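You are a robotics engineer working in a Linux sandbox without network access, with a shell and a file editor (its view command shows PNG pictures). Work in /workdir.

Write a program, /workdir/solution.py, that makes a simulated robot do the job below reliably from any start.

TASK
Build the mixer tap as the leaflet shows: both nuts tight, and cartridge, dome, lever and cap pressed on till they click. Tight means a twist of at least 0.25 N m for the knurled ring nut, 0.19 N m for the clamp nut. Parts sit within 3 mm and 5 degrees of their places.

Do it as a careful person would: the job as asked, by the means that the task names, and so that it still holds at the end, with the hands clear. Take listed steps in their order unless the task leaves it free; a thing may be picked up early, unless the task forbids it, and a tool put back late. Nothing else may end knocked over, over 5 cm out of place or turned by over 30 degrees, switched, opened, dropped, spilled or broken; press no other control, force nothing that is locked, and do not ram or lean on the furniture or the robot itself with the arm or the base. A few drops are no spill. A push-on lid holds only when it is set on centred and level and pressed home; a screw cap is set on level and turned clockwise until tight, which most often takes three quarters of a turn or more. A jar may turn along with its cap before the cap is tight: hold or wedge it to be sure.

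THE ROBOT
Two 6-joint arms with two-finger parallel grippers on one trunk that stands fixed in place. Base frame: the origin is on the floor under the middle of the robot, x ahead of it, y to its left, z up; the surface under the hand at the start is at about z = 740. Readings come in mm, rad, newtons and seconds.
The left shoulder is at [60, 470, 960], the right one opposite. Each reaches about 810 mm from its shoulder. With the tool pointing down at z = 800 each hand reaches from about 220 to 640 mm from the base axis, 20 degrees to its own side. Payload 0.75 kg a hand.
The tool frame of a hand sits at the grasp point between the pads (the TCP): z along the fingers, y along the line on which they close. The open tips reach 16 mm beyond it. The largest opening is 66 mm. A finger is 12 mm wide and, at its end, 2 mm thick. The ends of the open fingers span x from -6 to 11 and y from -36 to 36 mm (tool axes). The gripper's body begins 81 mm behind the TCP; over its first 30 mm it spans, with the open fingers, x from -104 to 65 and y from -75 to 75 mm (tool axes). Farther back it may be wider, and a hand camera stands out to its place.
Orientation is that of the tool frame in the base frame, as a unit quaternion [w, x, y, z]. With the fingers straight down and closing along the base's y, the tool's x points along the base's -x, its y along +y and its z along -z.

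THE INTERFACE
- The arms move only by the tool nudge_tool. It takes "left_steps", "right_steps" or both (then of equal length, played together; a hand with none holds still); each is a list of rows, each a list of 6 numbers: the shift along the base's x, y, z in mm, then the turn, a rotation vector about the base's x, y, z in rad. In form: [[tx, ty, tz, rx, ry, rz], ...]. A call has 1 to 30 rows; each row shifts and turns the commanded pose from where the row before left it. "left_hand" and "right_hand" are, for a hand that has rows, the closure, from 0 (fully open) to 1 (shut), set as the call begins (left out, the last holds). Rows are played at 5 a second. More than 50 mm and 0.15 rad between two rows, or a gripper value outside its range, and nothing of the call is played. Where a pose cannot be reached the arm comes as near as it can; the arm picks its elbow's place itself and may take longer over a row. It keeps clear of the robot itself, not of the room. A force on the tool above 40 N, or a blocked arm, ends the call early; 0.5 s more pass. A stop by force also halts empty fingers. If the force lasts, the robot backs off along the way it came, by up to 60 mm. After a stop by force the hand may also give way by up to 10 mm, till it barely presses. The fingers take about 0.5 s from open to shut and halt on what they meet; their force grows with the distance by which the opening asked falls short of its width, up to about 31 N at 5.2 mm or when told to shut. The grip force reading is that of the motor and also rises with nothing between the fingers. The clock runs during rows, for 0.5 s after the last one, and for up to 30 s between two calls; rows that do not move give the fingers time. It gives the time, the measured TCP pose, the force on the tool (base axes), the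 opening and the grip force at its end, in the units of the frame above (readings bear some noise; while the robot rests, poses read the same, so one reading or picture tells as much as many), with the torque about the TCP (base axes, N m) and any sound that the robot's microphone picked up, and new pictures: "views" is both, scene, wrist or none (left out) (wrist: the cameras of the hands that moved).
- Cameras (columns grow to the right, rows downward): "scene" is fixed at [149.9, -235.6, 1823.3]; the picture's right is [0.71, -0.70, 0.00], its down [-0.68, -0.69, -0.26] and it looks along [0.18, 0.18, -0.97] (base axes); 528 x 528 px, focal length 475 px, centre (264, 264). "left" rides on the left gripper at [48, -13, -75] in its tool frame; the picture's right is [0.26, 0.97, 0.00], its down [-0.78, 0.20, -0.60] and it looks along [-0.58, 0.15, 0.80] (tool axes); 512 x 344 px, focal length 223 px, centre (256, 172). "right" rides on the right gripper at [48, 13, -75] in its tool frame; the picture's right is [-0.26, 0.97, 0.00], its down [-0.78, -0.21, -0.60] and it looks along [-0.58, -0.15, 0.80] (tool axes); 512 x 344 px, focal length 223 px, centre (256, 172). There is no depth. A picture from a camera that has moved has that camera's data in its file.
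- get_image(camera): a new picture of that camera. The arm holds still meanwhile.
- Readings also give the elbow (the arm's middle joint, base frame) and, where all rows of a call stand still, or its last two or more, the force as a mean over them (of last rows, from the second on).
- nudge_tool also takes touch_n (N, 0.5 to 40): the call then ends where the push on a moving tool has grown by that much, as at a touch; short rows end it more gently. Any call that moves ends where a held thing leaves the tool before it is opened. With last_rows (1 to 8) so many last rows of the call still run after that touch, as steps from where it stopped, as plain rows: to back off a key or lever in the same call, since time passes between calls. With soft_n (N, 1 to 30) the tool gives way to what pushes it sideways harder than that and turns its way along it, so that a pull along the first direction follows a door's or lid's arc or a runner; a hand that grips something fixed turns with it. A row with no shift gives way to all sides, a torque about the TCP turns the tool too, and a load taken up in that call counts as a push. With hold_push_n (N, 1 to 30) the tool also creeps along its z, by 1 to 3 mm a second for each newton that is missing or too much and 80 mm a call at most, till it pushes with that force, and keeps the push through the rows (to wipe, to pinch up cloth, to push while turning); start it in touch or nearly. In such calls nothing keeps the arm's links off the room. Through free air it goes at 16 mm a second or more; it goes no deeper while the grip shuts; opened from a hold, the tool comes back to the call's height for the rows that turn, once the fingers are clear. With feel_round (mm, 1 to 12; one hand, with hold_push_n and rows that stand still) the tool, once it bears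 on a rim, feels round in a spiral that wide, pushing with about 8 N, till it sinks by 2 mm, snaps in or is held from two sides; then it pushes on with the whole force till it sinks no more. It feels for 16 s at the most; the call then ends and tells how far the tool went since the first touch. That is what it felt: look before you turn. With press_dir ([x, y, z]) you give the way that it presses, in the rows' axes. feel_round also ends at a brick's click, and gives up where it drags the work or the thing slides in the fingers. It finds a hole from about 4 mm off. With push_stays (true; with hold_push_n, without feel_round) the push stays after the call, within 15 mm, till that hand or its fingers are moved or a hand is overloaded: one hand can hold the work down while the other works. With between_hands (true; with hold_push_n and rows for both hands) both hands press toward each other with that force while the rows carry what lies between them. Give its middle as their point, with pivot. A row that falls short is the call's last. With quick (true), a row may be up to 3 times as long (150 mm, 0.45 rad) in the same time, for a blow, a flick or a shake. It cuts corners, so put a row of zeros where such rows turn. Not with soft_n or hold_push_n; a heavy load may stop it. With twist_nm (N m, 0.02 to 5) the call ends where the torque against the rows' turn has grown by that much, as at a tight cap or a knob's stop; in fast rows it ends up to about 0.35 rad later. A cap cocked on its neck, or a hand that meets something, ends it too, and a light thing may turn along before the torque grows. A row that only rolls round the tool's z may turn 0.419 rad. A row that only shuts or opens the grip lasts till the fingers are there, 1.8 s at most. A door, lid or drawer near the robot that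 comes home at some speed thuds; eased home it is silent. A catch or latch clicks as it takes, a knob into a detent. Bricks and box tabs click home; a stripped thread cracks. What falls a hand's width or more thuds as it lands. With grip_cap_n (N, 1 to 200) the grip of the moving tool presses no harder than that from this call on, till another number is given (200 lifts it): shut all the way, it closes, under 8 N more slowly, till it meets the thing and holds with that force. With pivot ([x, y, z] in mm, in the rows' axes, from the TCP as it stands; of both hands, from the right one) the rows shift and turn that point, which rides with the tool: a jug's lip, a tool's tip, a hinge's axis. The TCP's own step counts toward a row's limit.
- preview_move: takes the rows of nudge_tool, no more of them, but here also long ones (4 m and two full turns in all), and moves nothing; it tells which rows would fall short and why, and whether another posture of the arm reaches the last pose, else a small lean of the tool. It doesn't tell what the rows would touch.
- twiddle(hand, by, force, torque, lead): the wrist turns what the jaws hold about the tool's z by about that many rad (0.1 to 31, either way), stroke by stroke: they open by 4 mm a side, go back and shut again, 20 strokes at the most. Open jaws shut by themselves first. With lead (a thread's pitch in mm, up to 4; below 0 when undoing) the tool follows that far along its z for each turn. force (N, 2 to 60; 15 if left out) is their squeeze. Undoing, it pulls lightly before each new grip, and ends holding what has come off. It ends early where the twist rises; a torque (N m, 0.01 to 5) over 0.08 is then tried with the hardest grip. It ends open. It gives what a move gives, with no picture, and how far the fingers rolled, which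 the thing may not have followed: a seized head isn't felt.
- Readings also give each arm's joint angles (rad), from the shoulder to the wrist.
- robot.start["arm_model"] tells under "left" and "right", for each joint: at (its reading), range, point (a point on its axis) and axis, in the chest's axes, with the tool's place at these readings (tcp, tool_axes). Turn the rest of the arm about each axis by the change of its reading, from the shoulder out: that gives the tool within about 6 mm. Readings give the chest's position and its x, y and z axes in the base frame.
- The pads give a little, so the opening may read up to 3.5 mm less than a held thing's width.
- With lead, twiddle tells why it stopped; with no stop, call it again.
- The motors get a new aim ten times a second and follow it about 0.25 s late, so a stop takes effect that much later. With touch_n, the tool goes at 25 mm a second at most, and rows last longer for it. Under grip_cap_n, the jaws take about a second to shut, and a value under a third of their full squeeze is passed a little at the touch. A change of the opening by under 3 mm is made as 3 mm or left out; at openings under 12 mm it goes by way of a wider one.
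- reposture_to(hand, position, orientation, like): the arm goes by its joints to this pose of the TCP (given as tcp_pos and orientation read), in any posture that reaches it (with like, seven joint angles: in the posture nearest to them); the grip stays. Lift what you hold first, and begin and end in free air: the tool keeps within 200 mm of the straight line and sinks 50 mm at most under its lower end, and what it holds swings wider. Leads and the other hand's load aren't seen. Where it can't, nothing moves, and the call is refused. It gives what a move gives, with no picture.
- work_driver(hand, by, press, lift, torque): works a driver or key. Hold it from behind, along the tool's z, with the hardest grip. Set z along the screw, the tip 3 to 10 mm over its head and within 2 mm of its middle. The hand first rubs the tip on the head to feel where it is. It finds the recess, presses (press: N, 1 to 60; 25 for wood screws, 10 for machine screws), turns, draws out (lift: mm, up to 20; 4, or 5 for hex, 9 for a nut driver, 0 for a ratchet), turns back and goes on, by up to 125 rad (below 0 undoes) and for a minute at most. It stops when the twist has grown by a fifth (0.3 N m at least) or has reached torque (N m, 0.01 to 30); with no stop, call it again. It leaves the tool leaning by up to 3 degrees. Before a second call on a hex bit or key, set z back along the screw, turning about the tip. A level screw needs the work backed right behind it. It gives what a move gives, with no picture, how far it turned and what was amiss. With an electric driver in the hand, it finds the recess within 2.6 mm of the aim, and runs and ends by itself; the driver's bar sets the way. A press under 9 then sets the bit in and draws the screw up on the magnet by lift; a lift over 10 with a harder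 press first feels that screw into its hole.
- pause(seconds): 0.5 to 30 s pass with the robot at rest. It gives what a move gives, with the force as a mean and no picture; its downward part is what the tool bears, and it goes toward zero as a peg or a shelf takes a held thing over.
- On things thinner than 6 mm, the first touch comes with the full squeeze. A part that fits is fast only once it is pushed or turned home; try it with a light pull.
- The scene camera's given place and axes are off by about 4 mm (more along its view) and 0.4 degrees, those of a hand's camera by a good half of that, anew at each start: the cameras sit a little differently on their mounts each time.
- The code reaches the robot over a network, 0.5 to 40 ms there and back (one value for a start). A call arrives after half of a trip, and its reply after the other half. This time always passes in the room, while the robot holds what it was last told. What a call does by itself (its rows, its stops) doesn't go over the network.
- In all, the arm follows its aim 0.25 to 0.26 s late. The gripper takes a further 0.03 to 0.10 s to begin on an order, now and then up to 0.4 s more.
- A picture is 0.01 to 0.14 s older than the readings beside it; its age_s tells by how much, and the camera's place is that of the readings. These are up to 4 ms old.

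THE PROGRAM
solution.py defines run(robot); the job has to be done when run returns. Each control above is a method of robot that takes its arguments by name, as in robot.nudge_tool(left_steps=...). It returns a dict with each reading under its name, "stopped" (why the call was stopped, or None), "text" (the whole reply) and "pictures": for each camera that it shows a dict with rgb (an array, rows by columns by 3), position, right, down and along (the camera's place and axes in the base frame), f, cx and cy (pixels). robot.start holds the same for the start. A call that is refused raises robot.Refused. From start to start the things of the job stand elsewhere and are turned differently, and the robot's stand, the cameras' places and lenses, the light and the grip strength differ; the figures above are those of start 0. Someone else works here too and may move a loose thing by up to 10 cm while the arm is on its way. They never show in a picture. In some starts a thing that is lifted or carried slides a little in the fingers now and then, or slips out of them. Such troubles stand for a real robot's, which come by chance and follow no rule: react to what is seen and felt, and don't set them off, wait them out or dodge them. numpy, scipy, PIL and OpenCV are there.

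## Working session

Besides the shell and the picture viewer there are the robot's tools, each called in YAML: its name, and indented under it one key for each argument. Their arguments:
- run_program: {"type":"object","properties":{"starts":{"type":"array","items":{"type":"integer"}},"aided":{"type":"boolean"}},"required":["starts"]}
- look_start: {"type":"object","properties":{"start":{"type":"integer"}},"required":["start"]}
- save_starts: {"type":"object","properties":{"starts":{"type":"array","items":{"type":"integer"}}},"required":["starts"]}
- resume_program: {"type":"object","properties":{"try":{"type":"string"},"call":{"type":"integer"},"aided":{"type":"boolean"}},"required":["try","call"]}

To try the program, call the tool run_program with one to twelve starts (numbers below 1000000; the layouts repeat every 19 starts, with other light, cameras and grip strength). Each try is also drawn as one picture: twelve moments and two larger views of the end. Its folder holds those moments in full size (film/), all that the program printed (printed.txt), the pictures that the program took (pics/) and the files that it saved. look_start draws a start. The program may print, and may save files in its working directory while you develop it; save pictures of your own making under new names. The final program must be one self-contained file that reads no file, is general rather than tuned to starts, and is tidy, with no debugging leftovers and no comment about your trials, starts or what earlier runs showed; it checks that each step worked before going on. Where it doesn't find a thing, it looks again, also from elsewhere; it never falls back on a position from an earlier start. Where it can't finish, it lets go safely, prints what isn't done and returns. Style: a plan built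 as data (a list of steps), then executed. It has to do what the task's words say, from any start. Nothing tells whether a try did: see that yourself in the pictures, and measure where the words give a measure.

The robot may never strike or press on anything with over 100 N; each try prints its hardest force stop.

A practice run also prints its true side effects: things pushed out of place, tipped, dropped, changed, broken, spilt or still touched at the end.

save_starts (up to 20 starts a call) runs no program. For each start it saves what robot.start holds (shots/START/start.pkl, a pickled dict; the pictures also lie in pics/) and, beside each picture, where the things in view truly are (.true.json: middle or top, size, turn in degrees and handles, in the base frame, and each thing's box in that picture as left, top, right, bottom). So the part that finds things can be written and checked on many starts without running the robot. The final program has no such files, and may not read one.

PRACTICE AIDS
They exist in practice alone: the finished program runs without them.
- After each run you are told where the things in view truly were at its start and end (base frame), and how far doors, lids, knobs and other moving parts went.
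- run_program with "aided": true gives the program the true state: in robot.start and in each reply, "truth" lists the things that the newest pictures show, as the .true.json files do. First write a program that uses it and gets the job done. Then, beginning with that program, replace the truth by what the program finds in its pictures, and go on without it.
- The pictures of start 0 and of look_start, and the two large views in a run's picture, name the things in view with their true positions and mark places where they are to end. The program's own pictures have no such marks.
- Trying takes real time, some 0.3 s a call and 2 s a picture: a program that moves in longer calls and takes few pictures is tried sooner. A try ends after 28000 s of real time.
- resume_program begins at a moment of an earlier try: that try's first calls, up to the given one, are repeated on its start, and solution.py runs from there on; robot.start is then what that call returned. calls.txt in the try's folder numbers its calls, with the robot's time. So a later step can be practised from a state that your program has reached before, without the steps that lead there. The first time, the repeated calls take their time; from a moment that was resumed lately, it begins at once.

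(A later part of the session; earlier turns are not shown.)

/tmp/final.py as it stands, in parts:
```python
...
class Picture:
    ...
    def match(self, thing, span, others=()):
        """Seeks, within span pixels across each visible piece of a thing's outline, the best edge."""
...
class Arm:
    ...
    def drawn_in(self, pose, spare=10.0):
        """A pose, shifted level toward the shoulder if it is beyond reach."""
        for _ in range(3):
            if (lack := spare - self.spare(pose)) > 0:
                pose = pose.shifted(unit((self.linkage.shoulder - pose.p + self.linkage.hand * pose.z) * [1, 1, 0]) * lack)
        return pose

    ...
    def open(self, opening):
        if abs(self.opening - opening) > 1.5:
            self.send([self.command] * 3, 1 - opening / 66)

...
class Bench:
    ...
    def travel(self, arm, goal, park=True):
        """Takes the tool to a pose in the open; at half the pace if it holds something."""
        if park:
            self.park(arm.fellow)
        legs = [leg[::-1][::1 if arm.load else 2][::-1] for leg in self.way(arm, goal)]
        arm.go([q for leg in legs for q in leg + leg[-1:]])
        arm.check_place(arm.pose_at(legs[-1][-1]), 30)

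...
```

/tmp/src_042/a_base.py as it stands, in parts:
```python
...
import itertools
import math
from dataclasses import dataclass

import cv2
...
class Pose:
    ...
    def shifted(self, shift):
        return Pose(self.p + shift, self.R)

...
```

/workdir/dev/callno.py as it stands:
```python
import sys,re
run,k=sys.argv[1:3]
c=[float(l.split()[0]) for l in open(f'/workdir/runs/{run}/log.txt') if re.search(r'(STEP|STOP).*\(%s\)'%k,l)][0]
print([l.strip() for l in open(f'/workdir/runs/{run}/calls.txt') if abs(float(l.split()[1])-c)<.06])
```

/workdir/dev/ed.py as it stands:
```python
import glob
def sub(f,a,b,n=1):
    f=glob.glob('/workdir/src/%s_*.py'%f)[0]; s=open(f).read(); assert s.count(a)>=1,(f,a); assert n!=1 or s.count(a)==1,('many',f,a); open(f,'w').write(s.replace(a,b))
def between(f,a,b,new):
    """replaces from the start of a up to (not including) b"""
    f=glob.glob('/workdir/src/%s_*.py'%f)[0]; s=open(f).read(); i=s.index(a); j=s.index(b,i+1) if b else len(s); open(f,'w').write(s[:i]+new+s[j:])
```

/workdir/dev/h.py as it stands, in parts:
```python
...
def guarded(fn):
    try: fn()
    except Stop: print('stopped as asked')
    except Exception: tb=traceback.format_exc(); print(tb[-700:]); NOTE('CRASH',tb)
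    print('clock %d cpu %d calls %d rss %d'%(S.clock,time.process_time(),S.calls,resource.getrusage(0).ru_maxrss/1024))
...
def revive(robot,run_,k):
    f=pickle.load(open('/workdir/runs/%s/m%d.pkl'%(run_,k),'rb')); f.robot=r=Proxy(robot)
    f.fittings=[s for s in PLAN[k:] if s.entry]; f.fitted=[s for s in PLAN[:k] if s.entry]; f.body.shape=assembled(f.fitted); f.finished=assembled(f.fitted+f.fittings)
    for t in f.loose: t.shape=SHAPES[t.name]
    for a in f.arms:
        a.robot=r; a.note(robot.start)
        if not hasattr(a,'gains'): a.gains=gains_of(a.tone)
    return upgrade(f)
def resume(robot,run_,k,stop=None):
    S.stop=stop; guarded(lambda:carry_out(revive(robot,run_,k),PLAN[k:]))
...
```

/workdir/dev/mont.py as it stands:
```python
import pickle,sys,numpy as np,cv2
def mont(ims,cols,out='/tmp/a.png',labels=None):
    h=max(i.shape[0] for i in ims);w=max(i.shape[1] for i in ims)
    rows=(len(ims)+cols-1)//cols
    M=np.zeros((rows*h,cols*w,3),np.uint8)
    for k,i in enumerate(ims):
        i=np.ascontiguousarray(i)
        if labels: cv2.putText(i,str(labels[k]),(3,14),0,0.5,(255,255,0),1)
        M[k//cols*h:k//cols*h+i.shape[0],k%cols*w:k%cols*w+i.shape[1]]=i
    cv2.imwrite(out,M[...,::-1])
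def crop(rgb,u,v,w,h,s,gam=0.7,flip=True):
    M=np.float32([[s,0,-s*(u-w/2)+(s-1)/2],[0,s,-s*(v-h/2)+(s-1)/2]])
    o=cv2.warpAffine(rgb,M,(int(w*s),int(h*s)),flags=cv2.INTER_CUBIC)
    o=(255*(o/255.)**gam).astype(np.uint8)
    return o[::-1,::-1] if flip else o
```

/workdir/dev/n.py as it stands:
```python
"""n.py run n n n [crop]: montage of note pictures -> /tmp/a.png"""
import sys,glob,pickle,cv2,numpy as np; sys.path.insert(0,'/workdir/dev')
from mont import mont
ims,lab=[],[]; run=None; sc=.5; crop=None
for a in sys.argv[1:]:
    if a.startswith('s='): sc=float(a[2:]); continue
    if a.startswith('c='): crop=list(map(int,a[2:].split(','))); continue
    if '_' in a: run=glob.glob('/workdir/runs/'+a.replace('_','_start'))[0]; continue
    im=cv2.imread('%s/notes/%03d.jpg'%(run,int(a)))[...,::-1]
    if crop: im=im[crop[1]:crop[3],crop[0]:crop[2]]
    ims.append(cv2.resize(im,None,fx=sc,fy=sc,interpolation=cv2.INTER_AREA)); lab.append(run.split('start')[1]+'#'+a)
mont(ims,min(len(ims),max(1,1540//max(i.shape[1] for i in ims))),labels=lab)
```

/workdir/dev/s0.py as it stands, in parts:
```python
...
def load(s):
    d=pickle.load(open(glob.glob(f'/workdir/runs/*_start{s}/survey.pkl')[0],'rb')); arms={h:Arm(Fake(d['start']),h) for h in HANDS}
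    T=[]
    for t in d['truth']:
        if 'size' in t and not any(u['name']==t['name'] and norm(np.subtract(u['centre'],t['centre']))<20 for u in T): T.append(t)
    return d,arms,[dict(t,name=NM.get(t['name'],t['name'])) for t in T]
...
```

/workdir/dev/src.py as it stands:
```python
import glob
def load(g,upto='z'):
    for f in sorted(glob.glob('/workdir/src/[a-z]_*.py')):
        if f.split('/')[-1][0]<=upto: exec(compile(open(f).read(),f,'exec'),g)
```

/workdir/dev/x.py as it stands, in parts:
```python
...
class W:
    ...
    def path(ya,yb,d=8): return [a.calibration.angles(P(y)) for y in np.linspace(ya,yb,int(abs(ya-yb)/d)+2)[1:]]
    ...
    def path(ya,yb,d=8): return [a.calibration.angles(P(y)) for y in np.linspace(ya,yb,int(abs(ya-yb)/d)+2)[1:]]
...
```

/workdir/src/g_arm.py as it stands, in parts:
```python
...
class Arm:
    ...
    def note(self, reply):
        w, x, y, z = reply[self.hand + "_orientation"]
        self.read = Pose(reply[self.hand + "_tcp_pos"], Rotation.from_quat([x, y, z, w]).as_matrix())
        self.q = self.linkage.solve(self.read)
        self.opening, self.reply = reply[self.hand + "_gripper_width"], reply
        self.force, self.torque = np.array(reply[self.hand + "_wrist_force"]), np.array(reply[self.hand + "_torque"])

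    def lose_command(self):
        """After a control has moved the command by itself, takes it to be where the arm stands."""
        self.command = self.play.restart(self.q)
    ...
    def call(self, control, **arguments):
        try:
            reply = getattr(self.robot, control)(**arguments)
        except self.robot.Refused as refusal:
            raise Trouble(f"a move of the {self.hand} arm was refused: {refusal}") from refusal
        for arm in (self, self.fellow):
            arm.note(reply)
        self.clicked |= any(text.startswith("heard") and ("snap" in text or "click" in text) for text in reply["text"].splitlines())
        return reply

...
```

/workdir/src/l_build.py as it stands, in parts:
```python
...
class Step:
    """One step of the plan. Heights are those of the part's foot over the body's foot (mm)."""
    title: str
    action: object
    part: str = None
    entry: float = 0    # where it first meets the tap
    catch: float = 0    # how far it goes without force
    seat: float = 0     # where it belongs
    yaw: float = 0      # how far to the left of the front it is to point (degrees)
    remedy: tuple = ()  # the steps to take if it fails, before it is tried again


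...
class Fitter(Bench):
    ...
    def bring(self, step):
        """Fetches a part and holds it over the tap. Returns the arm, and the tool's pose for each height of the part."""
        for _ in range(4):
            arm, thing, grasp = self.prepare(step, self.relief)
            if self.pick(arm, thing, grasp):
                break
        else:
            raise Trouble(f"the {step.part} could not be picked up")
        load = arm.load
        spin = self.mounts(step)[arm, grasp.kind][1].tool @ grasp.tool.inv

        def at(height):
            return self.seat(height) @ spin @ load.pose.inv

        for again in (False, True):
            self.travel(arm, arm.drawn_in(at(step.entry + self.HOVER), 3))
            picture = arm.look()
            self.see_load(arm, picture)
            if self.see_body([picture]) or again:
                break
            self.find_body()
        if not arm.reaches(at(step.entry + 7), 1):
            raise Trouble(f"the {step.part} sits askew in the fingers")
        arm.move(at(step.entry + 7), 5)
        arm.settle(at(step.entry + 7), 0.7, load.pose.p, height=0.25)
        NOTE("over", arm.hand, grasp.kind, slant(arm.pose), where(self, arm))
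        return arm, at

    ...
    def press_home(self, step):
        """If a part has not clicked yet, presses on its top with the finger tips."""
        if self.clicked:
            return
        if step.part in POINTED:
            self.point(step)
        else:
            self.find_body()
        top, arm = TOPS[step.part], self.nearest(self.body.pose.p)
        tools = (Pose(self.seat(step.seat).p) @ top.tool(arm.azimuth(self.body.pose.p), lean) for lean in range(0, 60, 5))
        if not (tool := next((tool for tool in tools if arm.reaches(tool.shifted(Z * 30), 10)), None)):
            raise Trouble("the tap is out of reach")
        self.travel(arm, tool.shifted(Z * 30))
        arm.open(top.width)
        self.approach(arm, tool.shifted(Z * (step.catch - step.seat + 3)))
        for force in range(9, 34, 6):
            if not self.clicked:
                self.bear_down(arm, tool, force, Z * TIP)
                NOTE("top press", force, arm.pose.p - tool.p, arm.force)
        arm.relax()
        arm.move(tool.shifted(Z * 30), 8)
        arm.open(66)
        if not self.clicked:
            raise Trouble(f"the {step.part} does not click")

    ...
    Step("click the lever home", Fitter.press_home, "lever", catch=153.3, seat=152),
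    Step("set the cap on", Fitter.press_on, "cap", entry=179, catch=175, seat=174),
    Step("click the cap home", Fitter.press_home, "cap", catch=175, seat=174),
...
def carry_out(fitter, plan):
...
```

View /workdir/runs/044_start116/film.png

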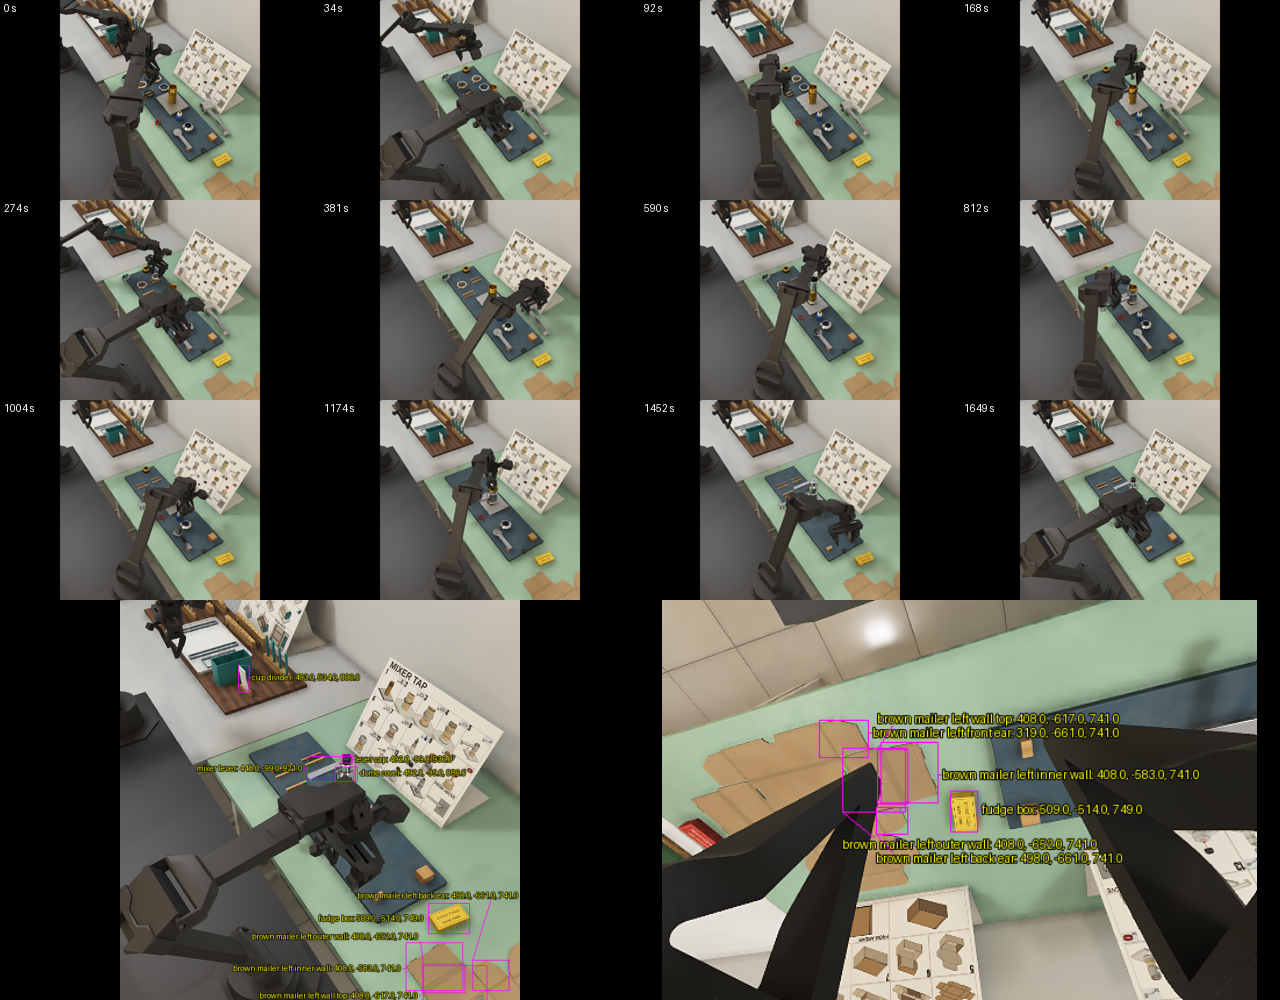

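```bash
cd /workdir; awk '$1>300 && $1<620' runs/044_start116/log.txt | cut -c1-200 | grep -v " lower " | head -50
```

```text
300.3 see slide ring 0.55 [0.8 -1.0 -0.0] [-0.0 0.0 0.0] #16 T[316.0 106.0 743.0] t0 y-164
306.5 at [0.5 0.2 0.7] [-6.2 -15.5 3.6] 
315.1 load slide ring 53.80 0.54 [0.1 0.1 0.8] [0.3 -0.3 -0.6] #17 T[493.0 -100.0 905.0] t1 y-179
315.1 body 0.68 plate 36.99 [-0.5 -0.1 0.0] 0.57 #18 T[491.0 -99.0 820.0] t0 y-90
316.7 over right (0 15 0) 14.34 [-0.0 0.3 133.7 -0.1 0.2] 
338.1 STEP make room for the spout (5) cpu 60 calls 154
338.1 pick right limiter ring (0 -35 0) [353.0 -168.1 755.5] tilt 50.50 slant 15.50 
343.9 see limiter ring 0.70 [-0.3 0.1 0.3] [0.1 -0.4 0.1] #19 T[355.0 -174.0 755.0] t51 y-113
352.6 at [0.2 -0.2 1.6] [3.0 3.5 -6.2] 
356.1 set down limiter ring [384.9 -151.9 756.0] tilt 0.00 slant 35.00 
362.1 load limiter ring 30.20 0.60 [0.1 0.0 0.3] [0.0 0.6 0.1] #20 T[386.0 -156.0 780.0] t0 y-168
365.2 down [0.8 0.4 1.2] [-7.7 -5.0 8.7] 
372.4 see limiter ring 0.67 [-2.4 0.7 0.0] [0.0 0.0 0.0] #21 T[385.0 -157.0 760.0] t0 y-169
372.4 STEP fit the spout (6) cpu 61 calls 174
372.4 pick right spout (1 -90 95) [625.9 -271.0 763.0] tilt 90.22 slant 7.17 
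380.7 see spout 0.51 [-0.5 4.3 0.0] [0.0 -0.0 1.3] #22 T[620.0 -309.0 761.0] t90 y80
387.0 at [-0.5 0.1 -0.2] [-16.3 -6.4 3.4] 
390.5    jump [0.1 -2.0 0.1 -0.0 -0.2 0.1] [4.2 0.4 -8.9] 
390.5 set down spout [620.1 -492.3 768.1] tilt 90.21 slant 7.15 
402.6    jump [-0.4 -4.8 11.7 0.2 -9.8 0.8] [12.2 2.0 -4.2] 
403.3 load spout 21.50 0.44 [0.9 0.1 3.4] [-0.2 -0.3 -0.7] #23 T[616.0 -398.0 801.0] t87 y-128
407.2 down [0.4 0.1 2.5] [-6.0 0.1 -0.3] 
414.0 see spout 0.44 [-2.8 0.6 0.0] [-0.0 0.0 -2.6] #24 T[614.0 -400.0 761.0] t90 y-106
414.0 pick right spout (1 -90 75) [604.2 -424.6 763.1] tilt 90.21 slant 15.32 
418.6 see spout 0.44 [-0.5 -1.2 0.0] [0.0 0.0 -0.9] #25 T[614.0 -400.0 761.0] t90 y-106
426.6 at [-0.0 -0.2 1.3] [-10.3 -0.9 4.0] 
430.1 set down spout [315.5 -516.0 743.3] tilt 6.88 slant 51.83 
433.9    !! stopped in row 14 (right hand): the held thing left the tool; the commanded pose is now the measured one 
433.9 TROUBLE the right arm was stopped: stopped in row 14 (right hand): the held thing left the tool; the commanded pose is now the measured one 
455.8 searched spout False (([411.3 -443.7 768.0] 89.89)) #26 spout [411.3 -443.7 768.0] t89 0.41
455.8 pick right spout (1 90 270) [411.3 -443.7 768.0] tilt 89.89 slant 0.32 
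469.8 see spout 0.46 [0.9 -0.6 0.0] [0.0 -0.0 0.2] #27 T[426.0 -428.0 768.0] t90 y-120
474.5 at [-0.1 -0.0 -0.2] [2.2 0.7 3.8] 
478.0 set down spout [620.1 -492.3 768.1] tilt 90.21 slant 4.71 
487.2 load spout 21.90 0.34 [-0.4 0.3 2.4] [0.1 -0.4 0.9] #28 T[610.0 -408.0 782.0] t90 y-102
490.3 down [0.1 0.3 -1.5] [0.8 0.4 3.4] 
498.3 see spout 0.37 [-2.4 -1.4 -0.0] [0.0 -0.0 -1.4] #29 T[610.0 -408.0 761.0] t90 y-105
498.3 pick right spout (1 -90 75) [602.2 -426.9 763.1] tilt 90.21 slant 15.32 
506.3 see spout 0.45 [-1.5 -4.1 0.0] [0.0 0.0 -0.6] #30 T[610.0 -408.0 761.0] t90 y-105
512.9 at [-0.6 -0.1 -0.2] [-9.7 -0.8 3.3] 
516.4 set down spout [315.5 -516.0 743.3] tilt 6.88 slant 51.83 
522.8 load spout 21.70 0.33 [-0.2 -0.1 0.7] [-0.0 -3.5 -1.7] #31 T[304.0 -426.0 794.0] t24 y180
526.1 down [0.0 -0.4 -1.5] [-6.1 -0.4 2.4] 
532.4 see spout 0.27 [2.1 4.4 -0.0] [-0.0 -0.0 0.4] #32 T[312.0 -427.0 762.0] t8 y-178
547.6 searched spout False (([312.9 -446.3 768.7] 7.04)) #33 spout [312.9 -446.3 768.7] t7 0.52
547.6 pick right spout (0 10 90) [312.9 -446.3 768.7] tilt 7.04 slant 13.14 
560.2 see spout 0.45 [-0.1 -0.1 -0.0] [-0.0 0.0 -0.1] #34 T[312.0 -427.0 762.0] t8 y-178
568.4 at [1.0 0.1 1.6] [1.5 -0.4 -4.9] 
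584.4 load spout 55.70 0.48 [-0.2 -0.1 0.1] [0.7 0.2 0.2] #35 T[403.0 -100.0 929.0] t2 y-91
584.4 body 0.47 plate 30.40 [0.5 -0.0 0.0] 0.93 #36 T[491.0 -99.0 820.0] t0 y-90
```

```bash
cd /workdir; cp -r src /tmp/src_044; head -20 src/a_base.py; python3 - <<'E'
import sys; sys.path.insert(0,'dev')
from ed import *
sub('g','''        self.clicked |= any(text.startswith("heard") and ("snap" in text or "click" in text) for text in reply["text"].splitlines())
''','')
sub('g','''        self.force, self.torque = np.array(reply[self.hand + "_wrist_force"]), np.array(reply[self.hand + "_torque"])
''','''        self.force, self.torque = np.array(reply[self.hand + "_wrist_force"]), np.array(reply[self.hand + "_torque"])
        for sound in re.findall("snap|click|pop", "".join(re.findall("^heard.*", reply["text"], re.MULTILINE))):
            self.clicked = sound != "pop"       # a part pops when it comes loose again
''')
sub('a','import math\n','import math\nimport re\n')
sub('l','''    remedy: tuple = ()''','''    aside: float = 0    # how far beside the tap it is looked at in the hand, if it would not show against it
    remedy: tuple = ()''')
sub('l','''        for again in (False, True):
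            self.travel(arm, arm.drawn_in(at(step.entry + self.HOVER), 3))
''','''        aside = Y * math.copysign(step.aside, arm.linkage.shoulder[1])
        for again in (False, True):
            self.travel(arm, arm.drawn_in(at(step.entry + self.HOVER).shifted(aside), 3))
''')
sub('l','entry=179, catch=175, seat=174)','entry=179, catch=175, seat=174, aside=45)')
E
python3 - <<'E'
import pickle
s=pickle.load(open('/workdir/shots/0/start.pkl','rb')) if __import__('os').path.exists('/workdir/shots/0/start.pkl') else None
print(s and list(s.keys()))
E
python3 dev/callno.py 044_start116 22; python3 dev/callno.py 044_start116 21
cat > solution.py <<'E'
import sys; sys.path.insert(0,'/workdir/dev')
import h
def run(robot):
    def go():
        f=h.revive(robot,'044_start116',22)
        for a in f.arms: a.clicked=False
        h.carry_out(f,h.PLAN[22:])
    h.guarded(go)
E
```

```text
import functools
import itertools
import math
from dataclasses import dataclass

import cv2
import numpy as np
from scipy.spatial.transform import Rotation

X, Y, Z = np.eye(3)
DOWN = np.diag([-1.0, 1.0, -1.0])   # fingers straight down, closing along the base's y
HANDS = ("left", "right")


class Trouble(Exception):
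    """A step did not work out."""


# ---------------------------------------------------------------- geometry

['stopped', 'text', 'clock', 'left_tcp_pos', 'left_orientation', 'left_wrist_force', 'left_torque', 'left_gripper_width', 'left_finger_force', 'left_joint angles', 'left_elbow', 'right_tcp_pos', 'right_orientation', 'right_wrist_force', 'right_torque', 'right_gripper_width', 'right_finger_force', 'right_joint angles', 'right_elbow', 'chest position', 'chest axes', 'pictures', 'arm_model']
['778 1640.0 s nudge_tool']
['680 1445.4 s nudge_tool']
```

resume_program:
  try: "044_start116"
  call: 778
  aided: true

```text
start 116: the program ran to its end; ended at 1710 s after 38 calls; force stops 0; side effects: none; picture: runs/045_start116/film.png
truly, at the start (base frame, mm): base seal middle [416.0, 26.0, 765.0], turned -90.0 degrees; base ring middle [516.0, 26.0, 762.0], turned -90.0 degrees; slide ring middle [416.0, 111.0, 766.0], turned -90.0 degrees; swivel spout middle [620.0, -309.0, 761.0], turned 80.0 degrees; slide ring middle [516.0, 111.0, 766.0], turned -90.0 degrees; limiter ring middle [355.0, -174.0, 755.0], turned -112.0 degrees; knurled ring nut middle [367.0, 229.0, 758.0], turned 103.0 degrees; tap cartridge middle [461.0, -214.0, 790.0], turned -90.0 degrees; clamp nut middle [504.0, 218.0, 766.0], turned -47.0 degrees; dome cover middle [461.0, -289.0, 772.0], turned -90.0 degrees; mixer lever middle [398.0, -333.0, 769.0], turned 0.0 degrees; lever cap middle [450.0, -433.0, 761.0], turned 7.0 degrees; tap body middle [491.0, -99.0, 820.0], turned -90.0 degrees; tap parts board middle [466.0, -99.0, 760.0], turned -90.0 degrees
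truly, at the end (base frame, mm): base seal middle [492.0, -98.0, 772.0], turned -155.0 degrees; base ring middle [491.0, -99.0, 781.0], turned -150.0 degrees; slide ring middle [493.0, -99.0, 853.0], turned -158.0 degrees; swivel spout middle [406.0, -98.0, 825.0], turned -91.0 degrees; slide ring middle [492.0, -99.0, 790.0], turned -180.0 degrees; limiter ring middle [492.0, -99.0, 897.0], turned 170.0 degrees; knurled ring nut middle [492.0, -99.0, 863.0], turned 53.0 degrees; tap cartridge middle [492.0, -99.0, 888.0], turned -164.0 degrees; clamp nut middle [492.0, -99.0, 883.0], turned -111.0 degrees; dome cover middle [492.0, -99.0, 886.0], turned 56.0 degrees; mixer lever middle [448.0, -98.0, 921.0], turned -90.0 degrees; lever cap middle [492.0, -99.0, 935.0], turned 57.0 degrees; cup divider middle [493.0, 534.0, 806.0], turned -90.0 degrees; brown mailer left inner wall middle [408.0, -583.0, 741.0], turned to 0.0 degrees (shut 90.0, open 0.0); brown mailer left front ear middle [319.0, -661.0, 741.0], turned to -0.0 degrees (shut 90.0, open 0.0); brown mailer left wall top middle [408.0, -617.0, 741.0], turned to 0.0 degrees (shut 90.0, open 0.0)
truly, parts that move: brown mailer left inner wall turns from 90 (shut) to 0 (open) degrees: 0 at the start, 0 to 0 on the way, 0 at the end; brown mailer left front ear turns from 90 (shut) to 0 (open) degrees: -0 at the start, -0 to -0 on the way, -0 at the end; brown mailer left wall top turns from 90 (shut) to 0 (open) degrees: 0 at the start, 0 to 0 on the way, 0 at the end; brown mailer left outer wall turns from 90 (shut) to 0 (open) degrees: -0 at the start, -0 to -0 on the way, -0 at the end; brown mailer left lid wing turns from 90 (shut) to 0 (open) degrees: 0 at the start, 0 to 0 on the way, 0 at the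 end; brown mailer left back ear turns from 90 (shut) to 0 (open) degrees: 0 at the start, 0 to 0 on the way, 0 at the end
click the cap home: the cap does not click
the tap is built
clock 1709 cpu 4 calls 38 rss 121
```

```bash
cd /workdir; cut -c1-200 runs/045_start116/log.txt; cut -c1-230 runs/045_start116/trace.txt
```

```text
0.0 STEP click the cap home (22) cpu 2 calls 0
1651.8 body 0.53 plate 107.63 [-0.6 0.5 0.0] 0.43 #1 T[492.0 -99.0 820.0] t0 y-90
1663.8 top press 9 [0.5 -0.3 2.0] [-7.2 -6.1 7.5] 
1665.4 top press 15 [0.5 -0.3 1.8] [-6.1 -4.9 14.0] 
1666.9 top press 21 [0.3 -0.7 1.7] [-3.7 -3.0 20.0] 
1668.5 top press 27 [0.3 -0.8 1.7] [-11.2 -9.9 20.2] 
1670.0 top press 33 [0.3 -0.9 1.4] [0.8 0.0 30.8] 
1675.1 TROUBLE the cap does not click 
1685.1 body 0.62 plate 107.29 [-0.1 -0.2 0.0] 0.50 #2 T[492.0 -99.0 820.0] t0 y-90
1695.3 top press 9 [0.9 0.4 1.8] [6.4 5.8 15.0] 
1696.8 top press 15 [0.6 0.0 1.7] [-2.4 -2.9 16.9] 
1698.4 top press 21 [0.7 0.0 1.6] [-10.6 -8.1 17.4] 
1699.9    !! heard: snap None 
1699.9 top press 27 [0.8 -0.1 1.4] [7.8 5.9 31.6] 
1704.8 STEP take the hands away (23) cpu 4 calls 37
1646.5 r follow<go<travel n27 [431.7 -94.3 939.2] sp26 miss [0.4 0.6 2.1] dq [0.0 0.2 -0.8 -0.1 0.5 -0.1] lead [0.1 -1.2 -0.1 -0.4 0.2 2.5] off [0.3 0.7 -4.2] F[-9.9 -9.9 -3.2] w66 
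1647.2 r look<view<<genexpr> n1 [431.8 -94.3 939.2] sp26  lead [0.1 -1.3 -0.1 -0.4 0.2 2.5] off [0.2 0.9 -4.0] F[-9.5 -9.3 -2.2] w66 
1651.1 r follow<go<travel n16 [457.1 -132.9 976.2] sp20 miss [2.1 -0.8 -0.9] dq [-0.2 0.4 -0.6 -0.0 0.2 -0.3] lead [0.0 -3.6 1.2 -0.1 -0.9 2.2] off [0.2 0.9 -4.0] F[4.9 4.6 -2.5] w66 
1651.8 r look<view<<genexpr> n1 [457.1 -132.9 976.5] sp20  lead [-0.0 -3.5 1.0 0.0 -0.8 2.2] off [0.2 0.9 -3.9] F[7.2 5.3 -1.2] w66 
1654.7 r follow<go<travel n11 [487.0 -92.6 986.1] sp16 miss [0.1 1.7 -0.2] dq [0.1 0.5 -0.9 0.0 0.4 0.1] lead [-0.0 -2.2 1.5 -0.3 -1.5 2.4] off [0.2 0.9 -3.9] F[-11.8 -9.2 -3.0] w66 
1656.3 r open<press_home<do n3 [487.8 -91.1 987.1] sp16  lead [-0.0 -2.1 1.5 -0.4 -1.0 2.3] off [0.1 1.0 -3.7] F[1.3 1.3 1.5] w3 
1658.0 r follow<go<approach n6 [486.0 -96.1 968.2] sp25 miss [0.7 -0.4 -3.9] dq [-0.1 0.2 0.4 0.1 -0.4 -0.1] lead [0.1 -2.0 1.3 -0.7 -0.8 2.2] off [0.1 1.0 -3.7] F[4.4 4.6 4.1] w3 
1659.0 r follow<settle<approach n2 [485.5 -96.0 968.1] sp25 miss [-0.0 -0.3 -3.8] dq [0.0 0.4 -0.0 -0.1 0.1 0.2] lead [0.1 -3.7 1.3 -0.2 -0.9 2.0] off [0.1 1.0 -3.8] F[5.6 5.0 -2.5] w3 
1660.0 r follow<settle<approach n2 [485.4 -96.0 971.7] sp24 miss [-0.0 0.0 -0.3] dq [-0.0 0.4 -0.7 0.1 0.6 0.1] lead [0.1 -3.9 1.9 -0.3 -1.6 1.9] off [0.1 1.1 -3.8] F[-0.8 -0.3 -4.2] w3 
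1661.3 r follow<go<move n4 [487.5 -94.4 964.0] sp27 miss [0.5 -0.1 3.8] dq [-0.1 -0.5 0.3 0.2 -0.4 -0.3] lead [0.4 -1.6 1.2 -0.8 -0.8 2.3] off [0.1 1.1 -3.7] F[2.2 2.1 4.8] w3 
1662.3 r follow<settle<approach n2 [487.8 -94.3 960.3] sp28 miss [0.7 0.4 0.1] dq [-0.0 0.1 -0.1 -0.0 -0.1 0.0] lead [0.4 -1.6 1.4 -0.8 -0.8 2.3] off [0.1 1.1 -3.7] F[1.2 1.3 4.5] w3 
1663.8 r bear_down<press_home<do n5 [487.5 -94.6 958.3] sp27  lead [0.3 -0.9 2.0 -0.5 -1.1 2.5] off [0.1 1.1 -3.7] F[-7.2 -6.1 7.5] w3 
1665.4 r bear_down<press_home<do n5 [487.5 -94.6 958.1] sp27  lead [0.3 -0.3 2.3 -0.5 -0.9 2.5] off [0.1 1.1 -3.7] F[-6.1 -4.9 14.0] w3 
1666.9 r bear_down<press_home<do n5 [487.3 -95.0 958.0] sp27  lead [0.2 0.4 2.3 -0.4 -0.7 2.5] off [0.1 1.1 -3.7] F[-3.7 -3.0 20.0] w3 
1668.5 r bear_down<press_home<do n5 [487.3 -95.1 958.0] sp27  lead [0.3 0.9 2.8 -0.5 -0.7 2.5] off [0.1 1.1 -3.7] F[-11.2 -9.9 20.2] w3 
1670.0 r bear_down<press_home<do n5 [487.3 -95.2 957.7] sp27  lead [0.3 1.6 2.9 -0.5 -0.5 2.4] off [0.1 1.1 -3.7] F[0.8 0.0 30.8] w3 
1671.2 r relax<press_home<do n2 [487.3 -95.1 958.2] sp27  lead [0.3 -2.4 1.0 -0.7 -0.8 2.2] off [0.1 1.1 -3.7] F[1.0 1.3 0.7] w3 
1672.7 r follow<go<move n5 [487.2 -95.1 986.6] sp16 miss [0.3 -0.8 0.4] dq [-0.0 0.2 -0.5 -0.1 0.5 -0.3] lead [0.2 -1.9 1.1 -0.6 -1.0 2.6] off [0.1 1.1 -3.7] F[-12.7 -10.8 -4.9] w3 
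1675.1 r open<press_home<do n3 [487.2 -94.9 985.6] sp17  lead [0.2 -1.8 0.6 -0.5 -0.6 2.5] off [0.0 1.1 -3.6] F[6.3 5.1 2.2] w66 
1676.0 l relax<recover<do n2 [251.4 449.3 1046.1] sp254  lead [0.6 -0.7 -0.8 -0.5 0.5 0.4] off [0.1 -0.7 -2.4] F[-2.0 -0.4 0.2] w66 
1677.0 r relax<recover<do n2 [487.5 -94.6 988.0] sp16  lead [0.1 -2.7 1.9 -0.5 -1.5 2.3] off [0.0 1.1 -3.6] F[-9.2 -9.3 -5.4] w66 
1679.8 r follow<go<travel n11 [431.3 -94.6 937.8] sp27 miss [0.6 -0.2 0.7] dq [0.0 0.1 -0.2 -0.2 0.1 0.1] lead [0.4 -1.4 0.8 -0.4 0.0 2.4] off [0.0 1.1 -3.6] F[2.0 2.3 3.2] w66 
1680.5 r look<view<<genexpr> n1 [431.2 -94.7 937.5] sp27  lead [0.4 -1.4 0.8 -0.3 -0.0 2.3] off [0.0 1.2 -3.6] F[2.0 1.6 3.1] w66 
1684.4 r follow<go<travel n16 [455.1 -131.3 975.7] sp21 miss [0.6 0.2 -1.4] dq [-0.1 0.1 0.1 0.2 -0.2 -0.2] lead [-0.1 -3.5 0.8 -0.3 -0.7 2.1] off [0.0 1.2 -3.6] F[0.0 0.6 -4.5] w66 
1685.1 r look<view<<genexpr> n1 [455.1 -131.3 976.0] sp21  lead [-0.1 -3.5 0.9 -0.3 -0.7 2.1] off [0.0 1.2 -3.6] F[0.7 0.1 -3.5] w66 
1688.1 r follow<go<travel n11 [487.0 -94.6 987.9] sp16 miss [0.2 -0.1 1.6] dq [-0.0 0.4 -1.0 -0.0 0.8 -0.2] lead [0.1 -2.1 1.6 -0.4 -1.9 2.6] off [0.0 1.2 -3.6] F[-11.9 -10.6 -4.2] w66 
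1689.6 r open<press_home<do n3 [488.5 -92.6 988.1] sp16  lead [0.1 -2.1 1.6 -0.6 -1.1 2.4] off [-0.0 1.2 -3.4] F[3.0 1.7 2.6] w4 
1691.4 r follow<go<approach n6 [485.7 -96.6 969.9] sp26 miss [0.4 -0.7 -2.1] dq [-0.1 -0.3 0.9 -0.1 -0.8 0.1] lead [0.2 -1.5 0.8 -0.6 -0.7 2.4] off [-0.0 1.2 -3.4] F[2.4 1.4 2.9] w4 
1692.3 r follow<settle<approach n2 [485.2 -96.4 969.7] sp26 miss [0.0 -0.3 -2.2] dq [-0.0 0.2 0.0 -0.0 0.0 -0.0] lead [0.2 -3.3 0.8 -0.3 -0.7 2.2] off [-0.0 1.2 -3.4] F[4.5 3.6 -3.6] w4 
1693.7 r follow<go<move n4 [487.1 -94.6 960.0] sp26 miss [0.2 -0.0 -0.3] dq [-0.0 0.4 -0.6 0.0 0.6 -0.2] lead [0.3 -2.0 1.7 -0.6 -1.5 2.6] off [-0.0 1.2 -3.4] F[-1.7 -2.1 0.7] w4 
1695.3 r bear_down<press_home<do n5 [487.8 -94.1 958.1] sp28  lead [0.2 -0.7 1.4 -0.4 -0.5 2.6] off [-0.0 1.2 -3.4] F[6.4 5.8 15.0] w4 
1696.8 r bear_down<press_home<do n5 [487.5 -94.5 957.9] sp28  lead [0.2 -0.1 1.8 -0.5 -0.6 2.6] off [-0.0 1.2 -3.4] F[-2.4 -2.9 16.9] w4 
1698.4 r bear_down<press_home<do n5 [487.6 -94.5 957.9] sp27  lead [0.2 0.2 2.6 -0.5 -0.9 2.6] off [-0.0 1.2 -3.4] F[-10.6 -8.1 17.4] w4 
1699.9 r bear_down<press_home<do n5 [487.7 -94.6 957.6] sp28  lead [0.2 1.1 2.3 -0.6 -0.3 2.6] off [-0.0 1.2 -3.4] F[7.8 5.9 31.6] w4 heard: snap
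1700.9 r relax<press_home<do n2 [487.9 -94.2 958.1] sp28  lead [0.1 -2.5 1.0 -0.4 -0.9 2.3] off [-0.0 1.2 -3.4] F[11.1 9.4 5.6] w4 
1702.4 r follow<go<move n5 [486.7 -95.3 985.0] sp18 miss [-0.1 -0.8 -1.2] dq [-0.1 -0.3 0.7 0.1 -0.4 0.0] lead [0.2 -1.5 -0.0 -0.5 -0.3 2.4] off [-0.0 1.2 -3.4] F[-11.7 -9.3 -4.0] w4 
1704.8 r open<press_home<do n3 [486.8 -95.1 983.8] sp19  lead [0.1 -1.4 -0.4 -0.5 0.1 2.4] off [-0.0 1.2 -3.5] F[8.1 6.9 3.7] w66 
1709.8 r follow<go<travel n22 [250.4 -450.2 1052.7] sp247 miss [0.4 -0.2 2.7] dq [-0.1 -0.3 -0.3 0.1 0.1 0.2] lead [0.2 -1.3 -0.2 -0.7 0.4 2.3] off [-0.0 1.2 -3.5] F[5.1 0.8 3.0] w66 
```

```bash
cd /workdir; grep -l -E "load cap .*(-18\.5|-12\.2)" runs/04[24]_*/log.txt; python3 - <<'E'
import sys; sys.path.insert(0,'dev')
from ed import *
sub('l','for force in range(9, 34, 6):','for force in range(12, 37, 6):')
E
cat > solution.py <<'E'
import sys; sys.path.insert(0,'/workdir/dev')
import h
def run(robot): h.resume(robot,'044_start116',21)
E
```

```text
runs/042_start108/log.txt
runs/044_start127/log.txt
```

resume_program:
  try: "044_start116"
  call: 680
  aided: true

```text
start 116: the program ran to its end; ended at 1498 s after 24 calls; force stops 0; side effects: none; picture: runs/046_start116/film.png
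truly, at the start (base frame, mm): base seal middle [416.0, 26.0, 765.0], turned -90.0 degrees; base ring middle [516.0, 26.0, 762.0], turned -90.0 degrees; slide ring middle [416.0, 111.0, 766.0], turned -90.0 degrees; swivel spout middle [620.0, -309.0, 761.0], turned 80.0 degrees; slide ring middle [516.0, 111.0, 766.0], turned -90.0 degrees; limiter ring middle [355.0, -174.0, 755.0], turned -112.0 degrees; knurled ring nut middle [367.0, 229.0, 758.0], turned 103.0 degrees; tap cartridge middle [461.0, -214.0, 790.0], turned -90.0 degrees; clamp nut middle [504.0, 218.0, 766.0], turned -47.0 degrees; dome cover middle [461.0, -289.0, 772.0], turned -90.0 degrees; mixer lever middle [398.0, -333.0, 769.0], turned 0.0 degrees; lever cap middle [450.0, -433.0, 761.0], turned 7.0 degrees; tap body middle [491.0, -99.0, 820.0], turned -90.0 degrees; tap parts board middle [466.0, -99.0, 760.0], turned -90.0 degrees
truly, at the end (base frame, mm): base seal middle [492.0, -98.0, 772.0], turned -155.0 degrees; base ring middle [491.0, -99.0, 781.0], turned -150.0 degrees; slide ring middle [493.0, -99.0, 853.0], turned -158.0 degrees; swivel spout middle [406.0, -98.0, 825.0], turned -91.0 degrees; slide ring middle [492.0, -99.0, 790.0], turned -180.0 degrees; limiter ring middle [491.0, -99.0, 897.0], turned 170.0 degrees; knurled ring nut middle [492.0, -99.0, 863.0], turned 53.0 degrees; tap cartridge middle [492.0, -99.0, 888.0], turned -164.0 degrees; clamp nut middle [492.0, -99.0, 883.0], turned -111.0 degrees; dome cover middle [492.0, -99.0, 886.0], turned 56.0 degrees; mixer lever middle [448.0, -98.0, 921.0], turned -90.0 degrees; lever cap middle [492.0, -98.0, 935.0], turned 116.0 degrees; cup divider middle [493.0, 534.0, 806.0], turned -90.0 degrees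; brown mailer left inner wall middle [408.0, -583.0, 741.0], turned to 0.0 degrees (shut 90.0, open 0.0); brown mailer left front ear middle [319.0, -661.0, 741.0], turned to -0.0 degrees (shut 90.0, open 0.0); brown mailer left wall top middle [408.0, -617.0, 741.0], turned to 0.0 degrees (shut 90.0, open 0.0)
truly, parts that move: brown mailer left inner wall turns from 90 (shut) to 0 (open) degrees: 0 at the start, 0 to 0 on the way, 0 at the end; brown mailer left front ear turns from 90 (shut) to 0 (open) degrees: -0 at the start, -0 to -0 on the way, -0 at the end; brown mailer left wall top turns from 90 (shut) to 0 (open) degrees: 0 at the start, 0 to 0 on the way, 0 at the end; brown mailer left outer wall turns from 90 (shut) to 0 (open) degrees: -0 at the start, -0 to -0 on the way, -0 at the end; brown mailer left lid wing turns from 90 (shut) to 0 (open) degrees: 0 at the start, 0 to 0 on the way, 0 at the end; brown mailer left back ear turns from 90 (shut) to 0 (open) degrees: 0 at the start, 0 to 0 on the way, 0 at the end
the tap is built
clock 1497 cpu 4 calls 24 rss 131
```

```bash
cd /workdir; cut -c1-200 runs/046_start116/log.txt; python3 dev/n.py 046_116 s=0.7 2 3
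```

```text
0.0 STEP set the cap on (21) cpu 2 calls 0
0.0 pick right cap (0 -10 0) [450.1 -426.4 762.0] tilt 0.00 slant 10.00 
1452.9 see cap 0.57 [0.1 -3.3 -0.0] [0.0 -0.0 -0.0] #1 T[450.0 -436.0 761.0] t0 y10
1461.5 at [-0.4 0.3 0.2] [8.4 1.9 -4.8] 
1472.1 load cap 23.00 0.79 [-1.0 0.1 1.6] [0.0 -0.4 0.0] #2 T[490.0 -146.0 958.0] t1 y116
1472.1 body 0.50 plate 53.06 [0.1 -0.2 -0.0] 0.64 #3 T[492.0 -99.0 820.0] t0 y-90
1476.0 over right (0 -10 0) 10.04 [0.5 0.6 186.4 0.1 0.2] 
1477.5 lower [0.5 0.8 175.8 0.1 -0.4] [15.8 14.3 4.3] 
1479.1 press 8 [-0.6 0.9 173.4 -0.2 -0.0] [-9.6 -9.3 4.7] 
1480.6    !! heard: snap None 
1480.6 press 14 [-0.6 1.1 172.3 -0.2 -0.1] [-0.4 -0.1 14.3] 
1487.5 STEP click the cap home (22) cpu 3 calls 22
1487.5 STEP take the hands away (23) cpu 3 calls 22
```

View /tmp/a.png

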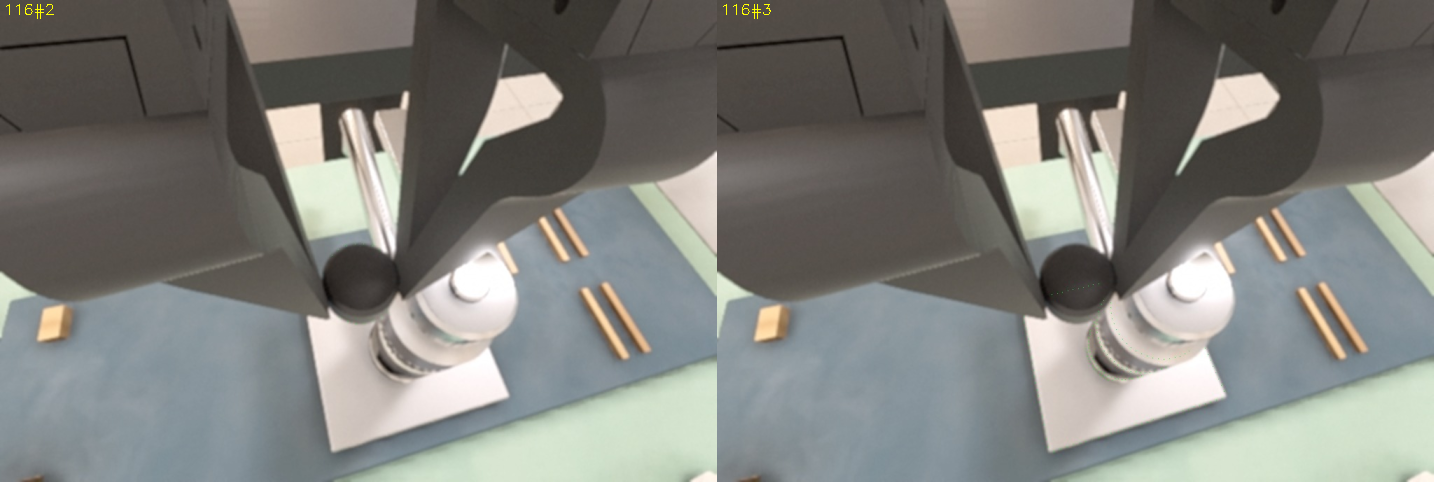

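```bash
cd /workdir; python3 - <<'E'
import re,glob
for fn in sorted(glob.glob('runs/04[24]_*/log.txt')):
    L=open(fn).read().split('\n')
    for i,l in enumerate(L):
        m=re.match(r'(\S+) load ([a-z ]+) (\S+) (\S+) \[(.*?)\] \[(.*?)\] #(\d+) ?(.*)',l)
        if m:
            r=[float(x) for x in m[6].split()]; p=[float(x) for x in m[5].split()]
            over=i+1<len(L) and ' body ' in L[i+1]
            if over and m[2] not in('cap','base seal') and (abs(r[1])>5 or max(map(abs,p))>3.5 or float(m[4])<0.36): print(fn[5:17],l[:120])
E
```

```text
042_start100 620.3 load spout 55.80 0.54 [11.7 0.7 -4.1] [-0.3 16.6 -0.1] #37 T[304.0 -44.0 931.0] t18 y-88
042_start102 236.9 load base ring 57.00 0.31 [1.5 -0.1 1.3] [-0.3 3.3 -0.8] #10 T[490.0 -102.0 908.0] t3 y168
042_start102 562.1 load ring nut 54.80 0.30 [0.8 -0.0 -1.2] [-0.1 0.1 -0.3] #34 T[491.0 -99.0 915.0] t1 y68
042_start108 735.5 load spout 55.40 0.22 [-0.9 -0.1 4.2] [-0.4 0.0 -1.2] #44 T[408.0 -38.0 928.0] t16 y-94
042_start108 1524.5 load dome 54.80 0.34 [-0.5 0.4 -0.3] [0.2 -2.4 0.5] #98 T[490.0 -47.0 955.0] t1 y-165
042_start110 417.8 load base ring 57.60 0.29 [-0.9 0.4 -0.6] [0.2 -3.1 0.6] #24 T[489.0 0.0 904.0] t180 y-93
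042_start110 681.3 load ring nut 54.20 0.33 [0.1 -0.0 -0.8] [0.0 1.5 0.1] #39 T[491.0 0.0 908.0] t1 y-1
042_start110 1346.1 load limiter ring 30.80 0.35 [0.4 0.2 0.1] [0.1 0.5 0.4] #81 T[492.0 0.0 945.0] t0 y-109
042_start113 1304.0 load dome 54.10 0.39 [-1.0 0.4 5.0] [0.1 2.4 0.1] #85 T[493.0 -48.0 949.0] t2 y1
042_start95/ 1573.0 load dome 54.10 0.57 [2.4 0.1 11.4] [-0.8 1.7 0.7] #96 T[443.0 -50.0 944.0] t3 y168
042_start98/ 645.5 load ring nut 54.20 0.32 [-0.3 -0.7 1.0] [-0.3 0.0 -1.2] #43 T[494.0 -100.0 909.0] t0 y81
044_start114 588.4 load ring nut 54.80 0.31 [-0.3 -0.2 4.4] [-0.0 2.0 -0.1] #35 T[441.0 -49.0 903.0] t0 y20
044_start115 496.6 load spout 55.60 0.43 [0.2 0.2 4.7] [0.0 0.4 0.6] #28 T[406.0 -92.0 923.0] t0 y-93
044_start115 656.5 load ring nut 53.90 0.40 [-4.0 -0.1 8.7] [-0.2 17.5 -0.1] #40 T[490.0 -101.0 899.0] t1 y-26
044_start116 1427.0 load lever 42.80 0.54 [0.1 0.1 1.1] [-0.1 6.1 2.3] #91 T[448.0 -100.0 947.0] t7 y-92
044_start119 278.1 load base ring 57.00 0.33 [0.4 -0.5 1.3] [0.1 2.1 0.2] #14 T[391.0 -49.0 907.0] t3 y28
044_start119 659.2 load ring nut 54.10 0.31 [-0.4 0.2 1.5] [0.3 3.7 0.5] #40 T[391.0 -50.0 906.0] t0 y-156
044_start127 1285.6 load limiter ring 30.80 0.34 [0.2 0.2 -0.9] [0.1 -2.2 0.2] #84 T[492.0 -46.0 941.0] t0 y-118
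044_start127 1334.5 load dome 54.80 0.24 [-0.7 0.2 -1.4] [0.0 -2.6 0.1] #87 T[494.0 -48.0 954.0] t4 y105
044_start128 687.0 load ring nut 54.10 0.35 [-0.1 0.3 -0.3] [0.1 0.2 0.2] #39 T[491.0 -98.0 907.0] t1 y-81
044_start128 1309.6 load dome 54.80 0.33 [-0.5 -0.2 1.4] [-0.1 -0.8 -0.2] #82 T[493.0 -97.0 952.0] t0 y116
```

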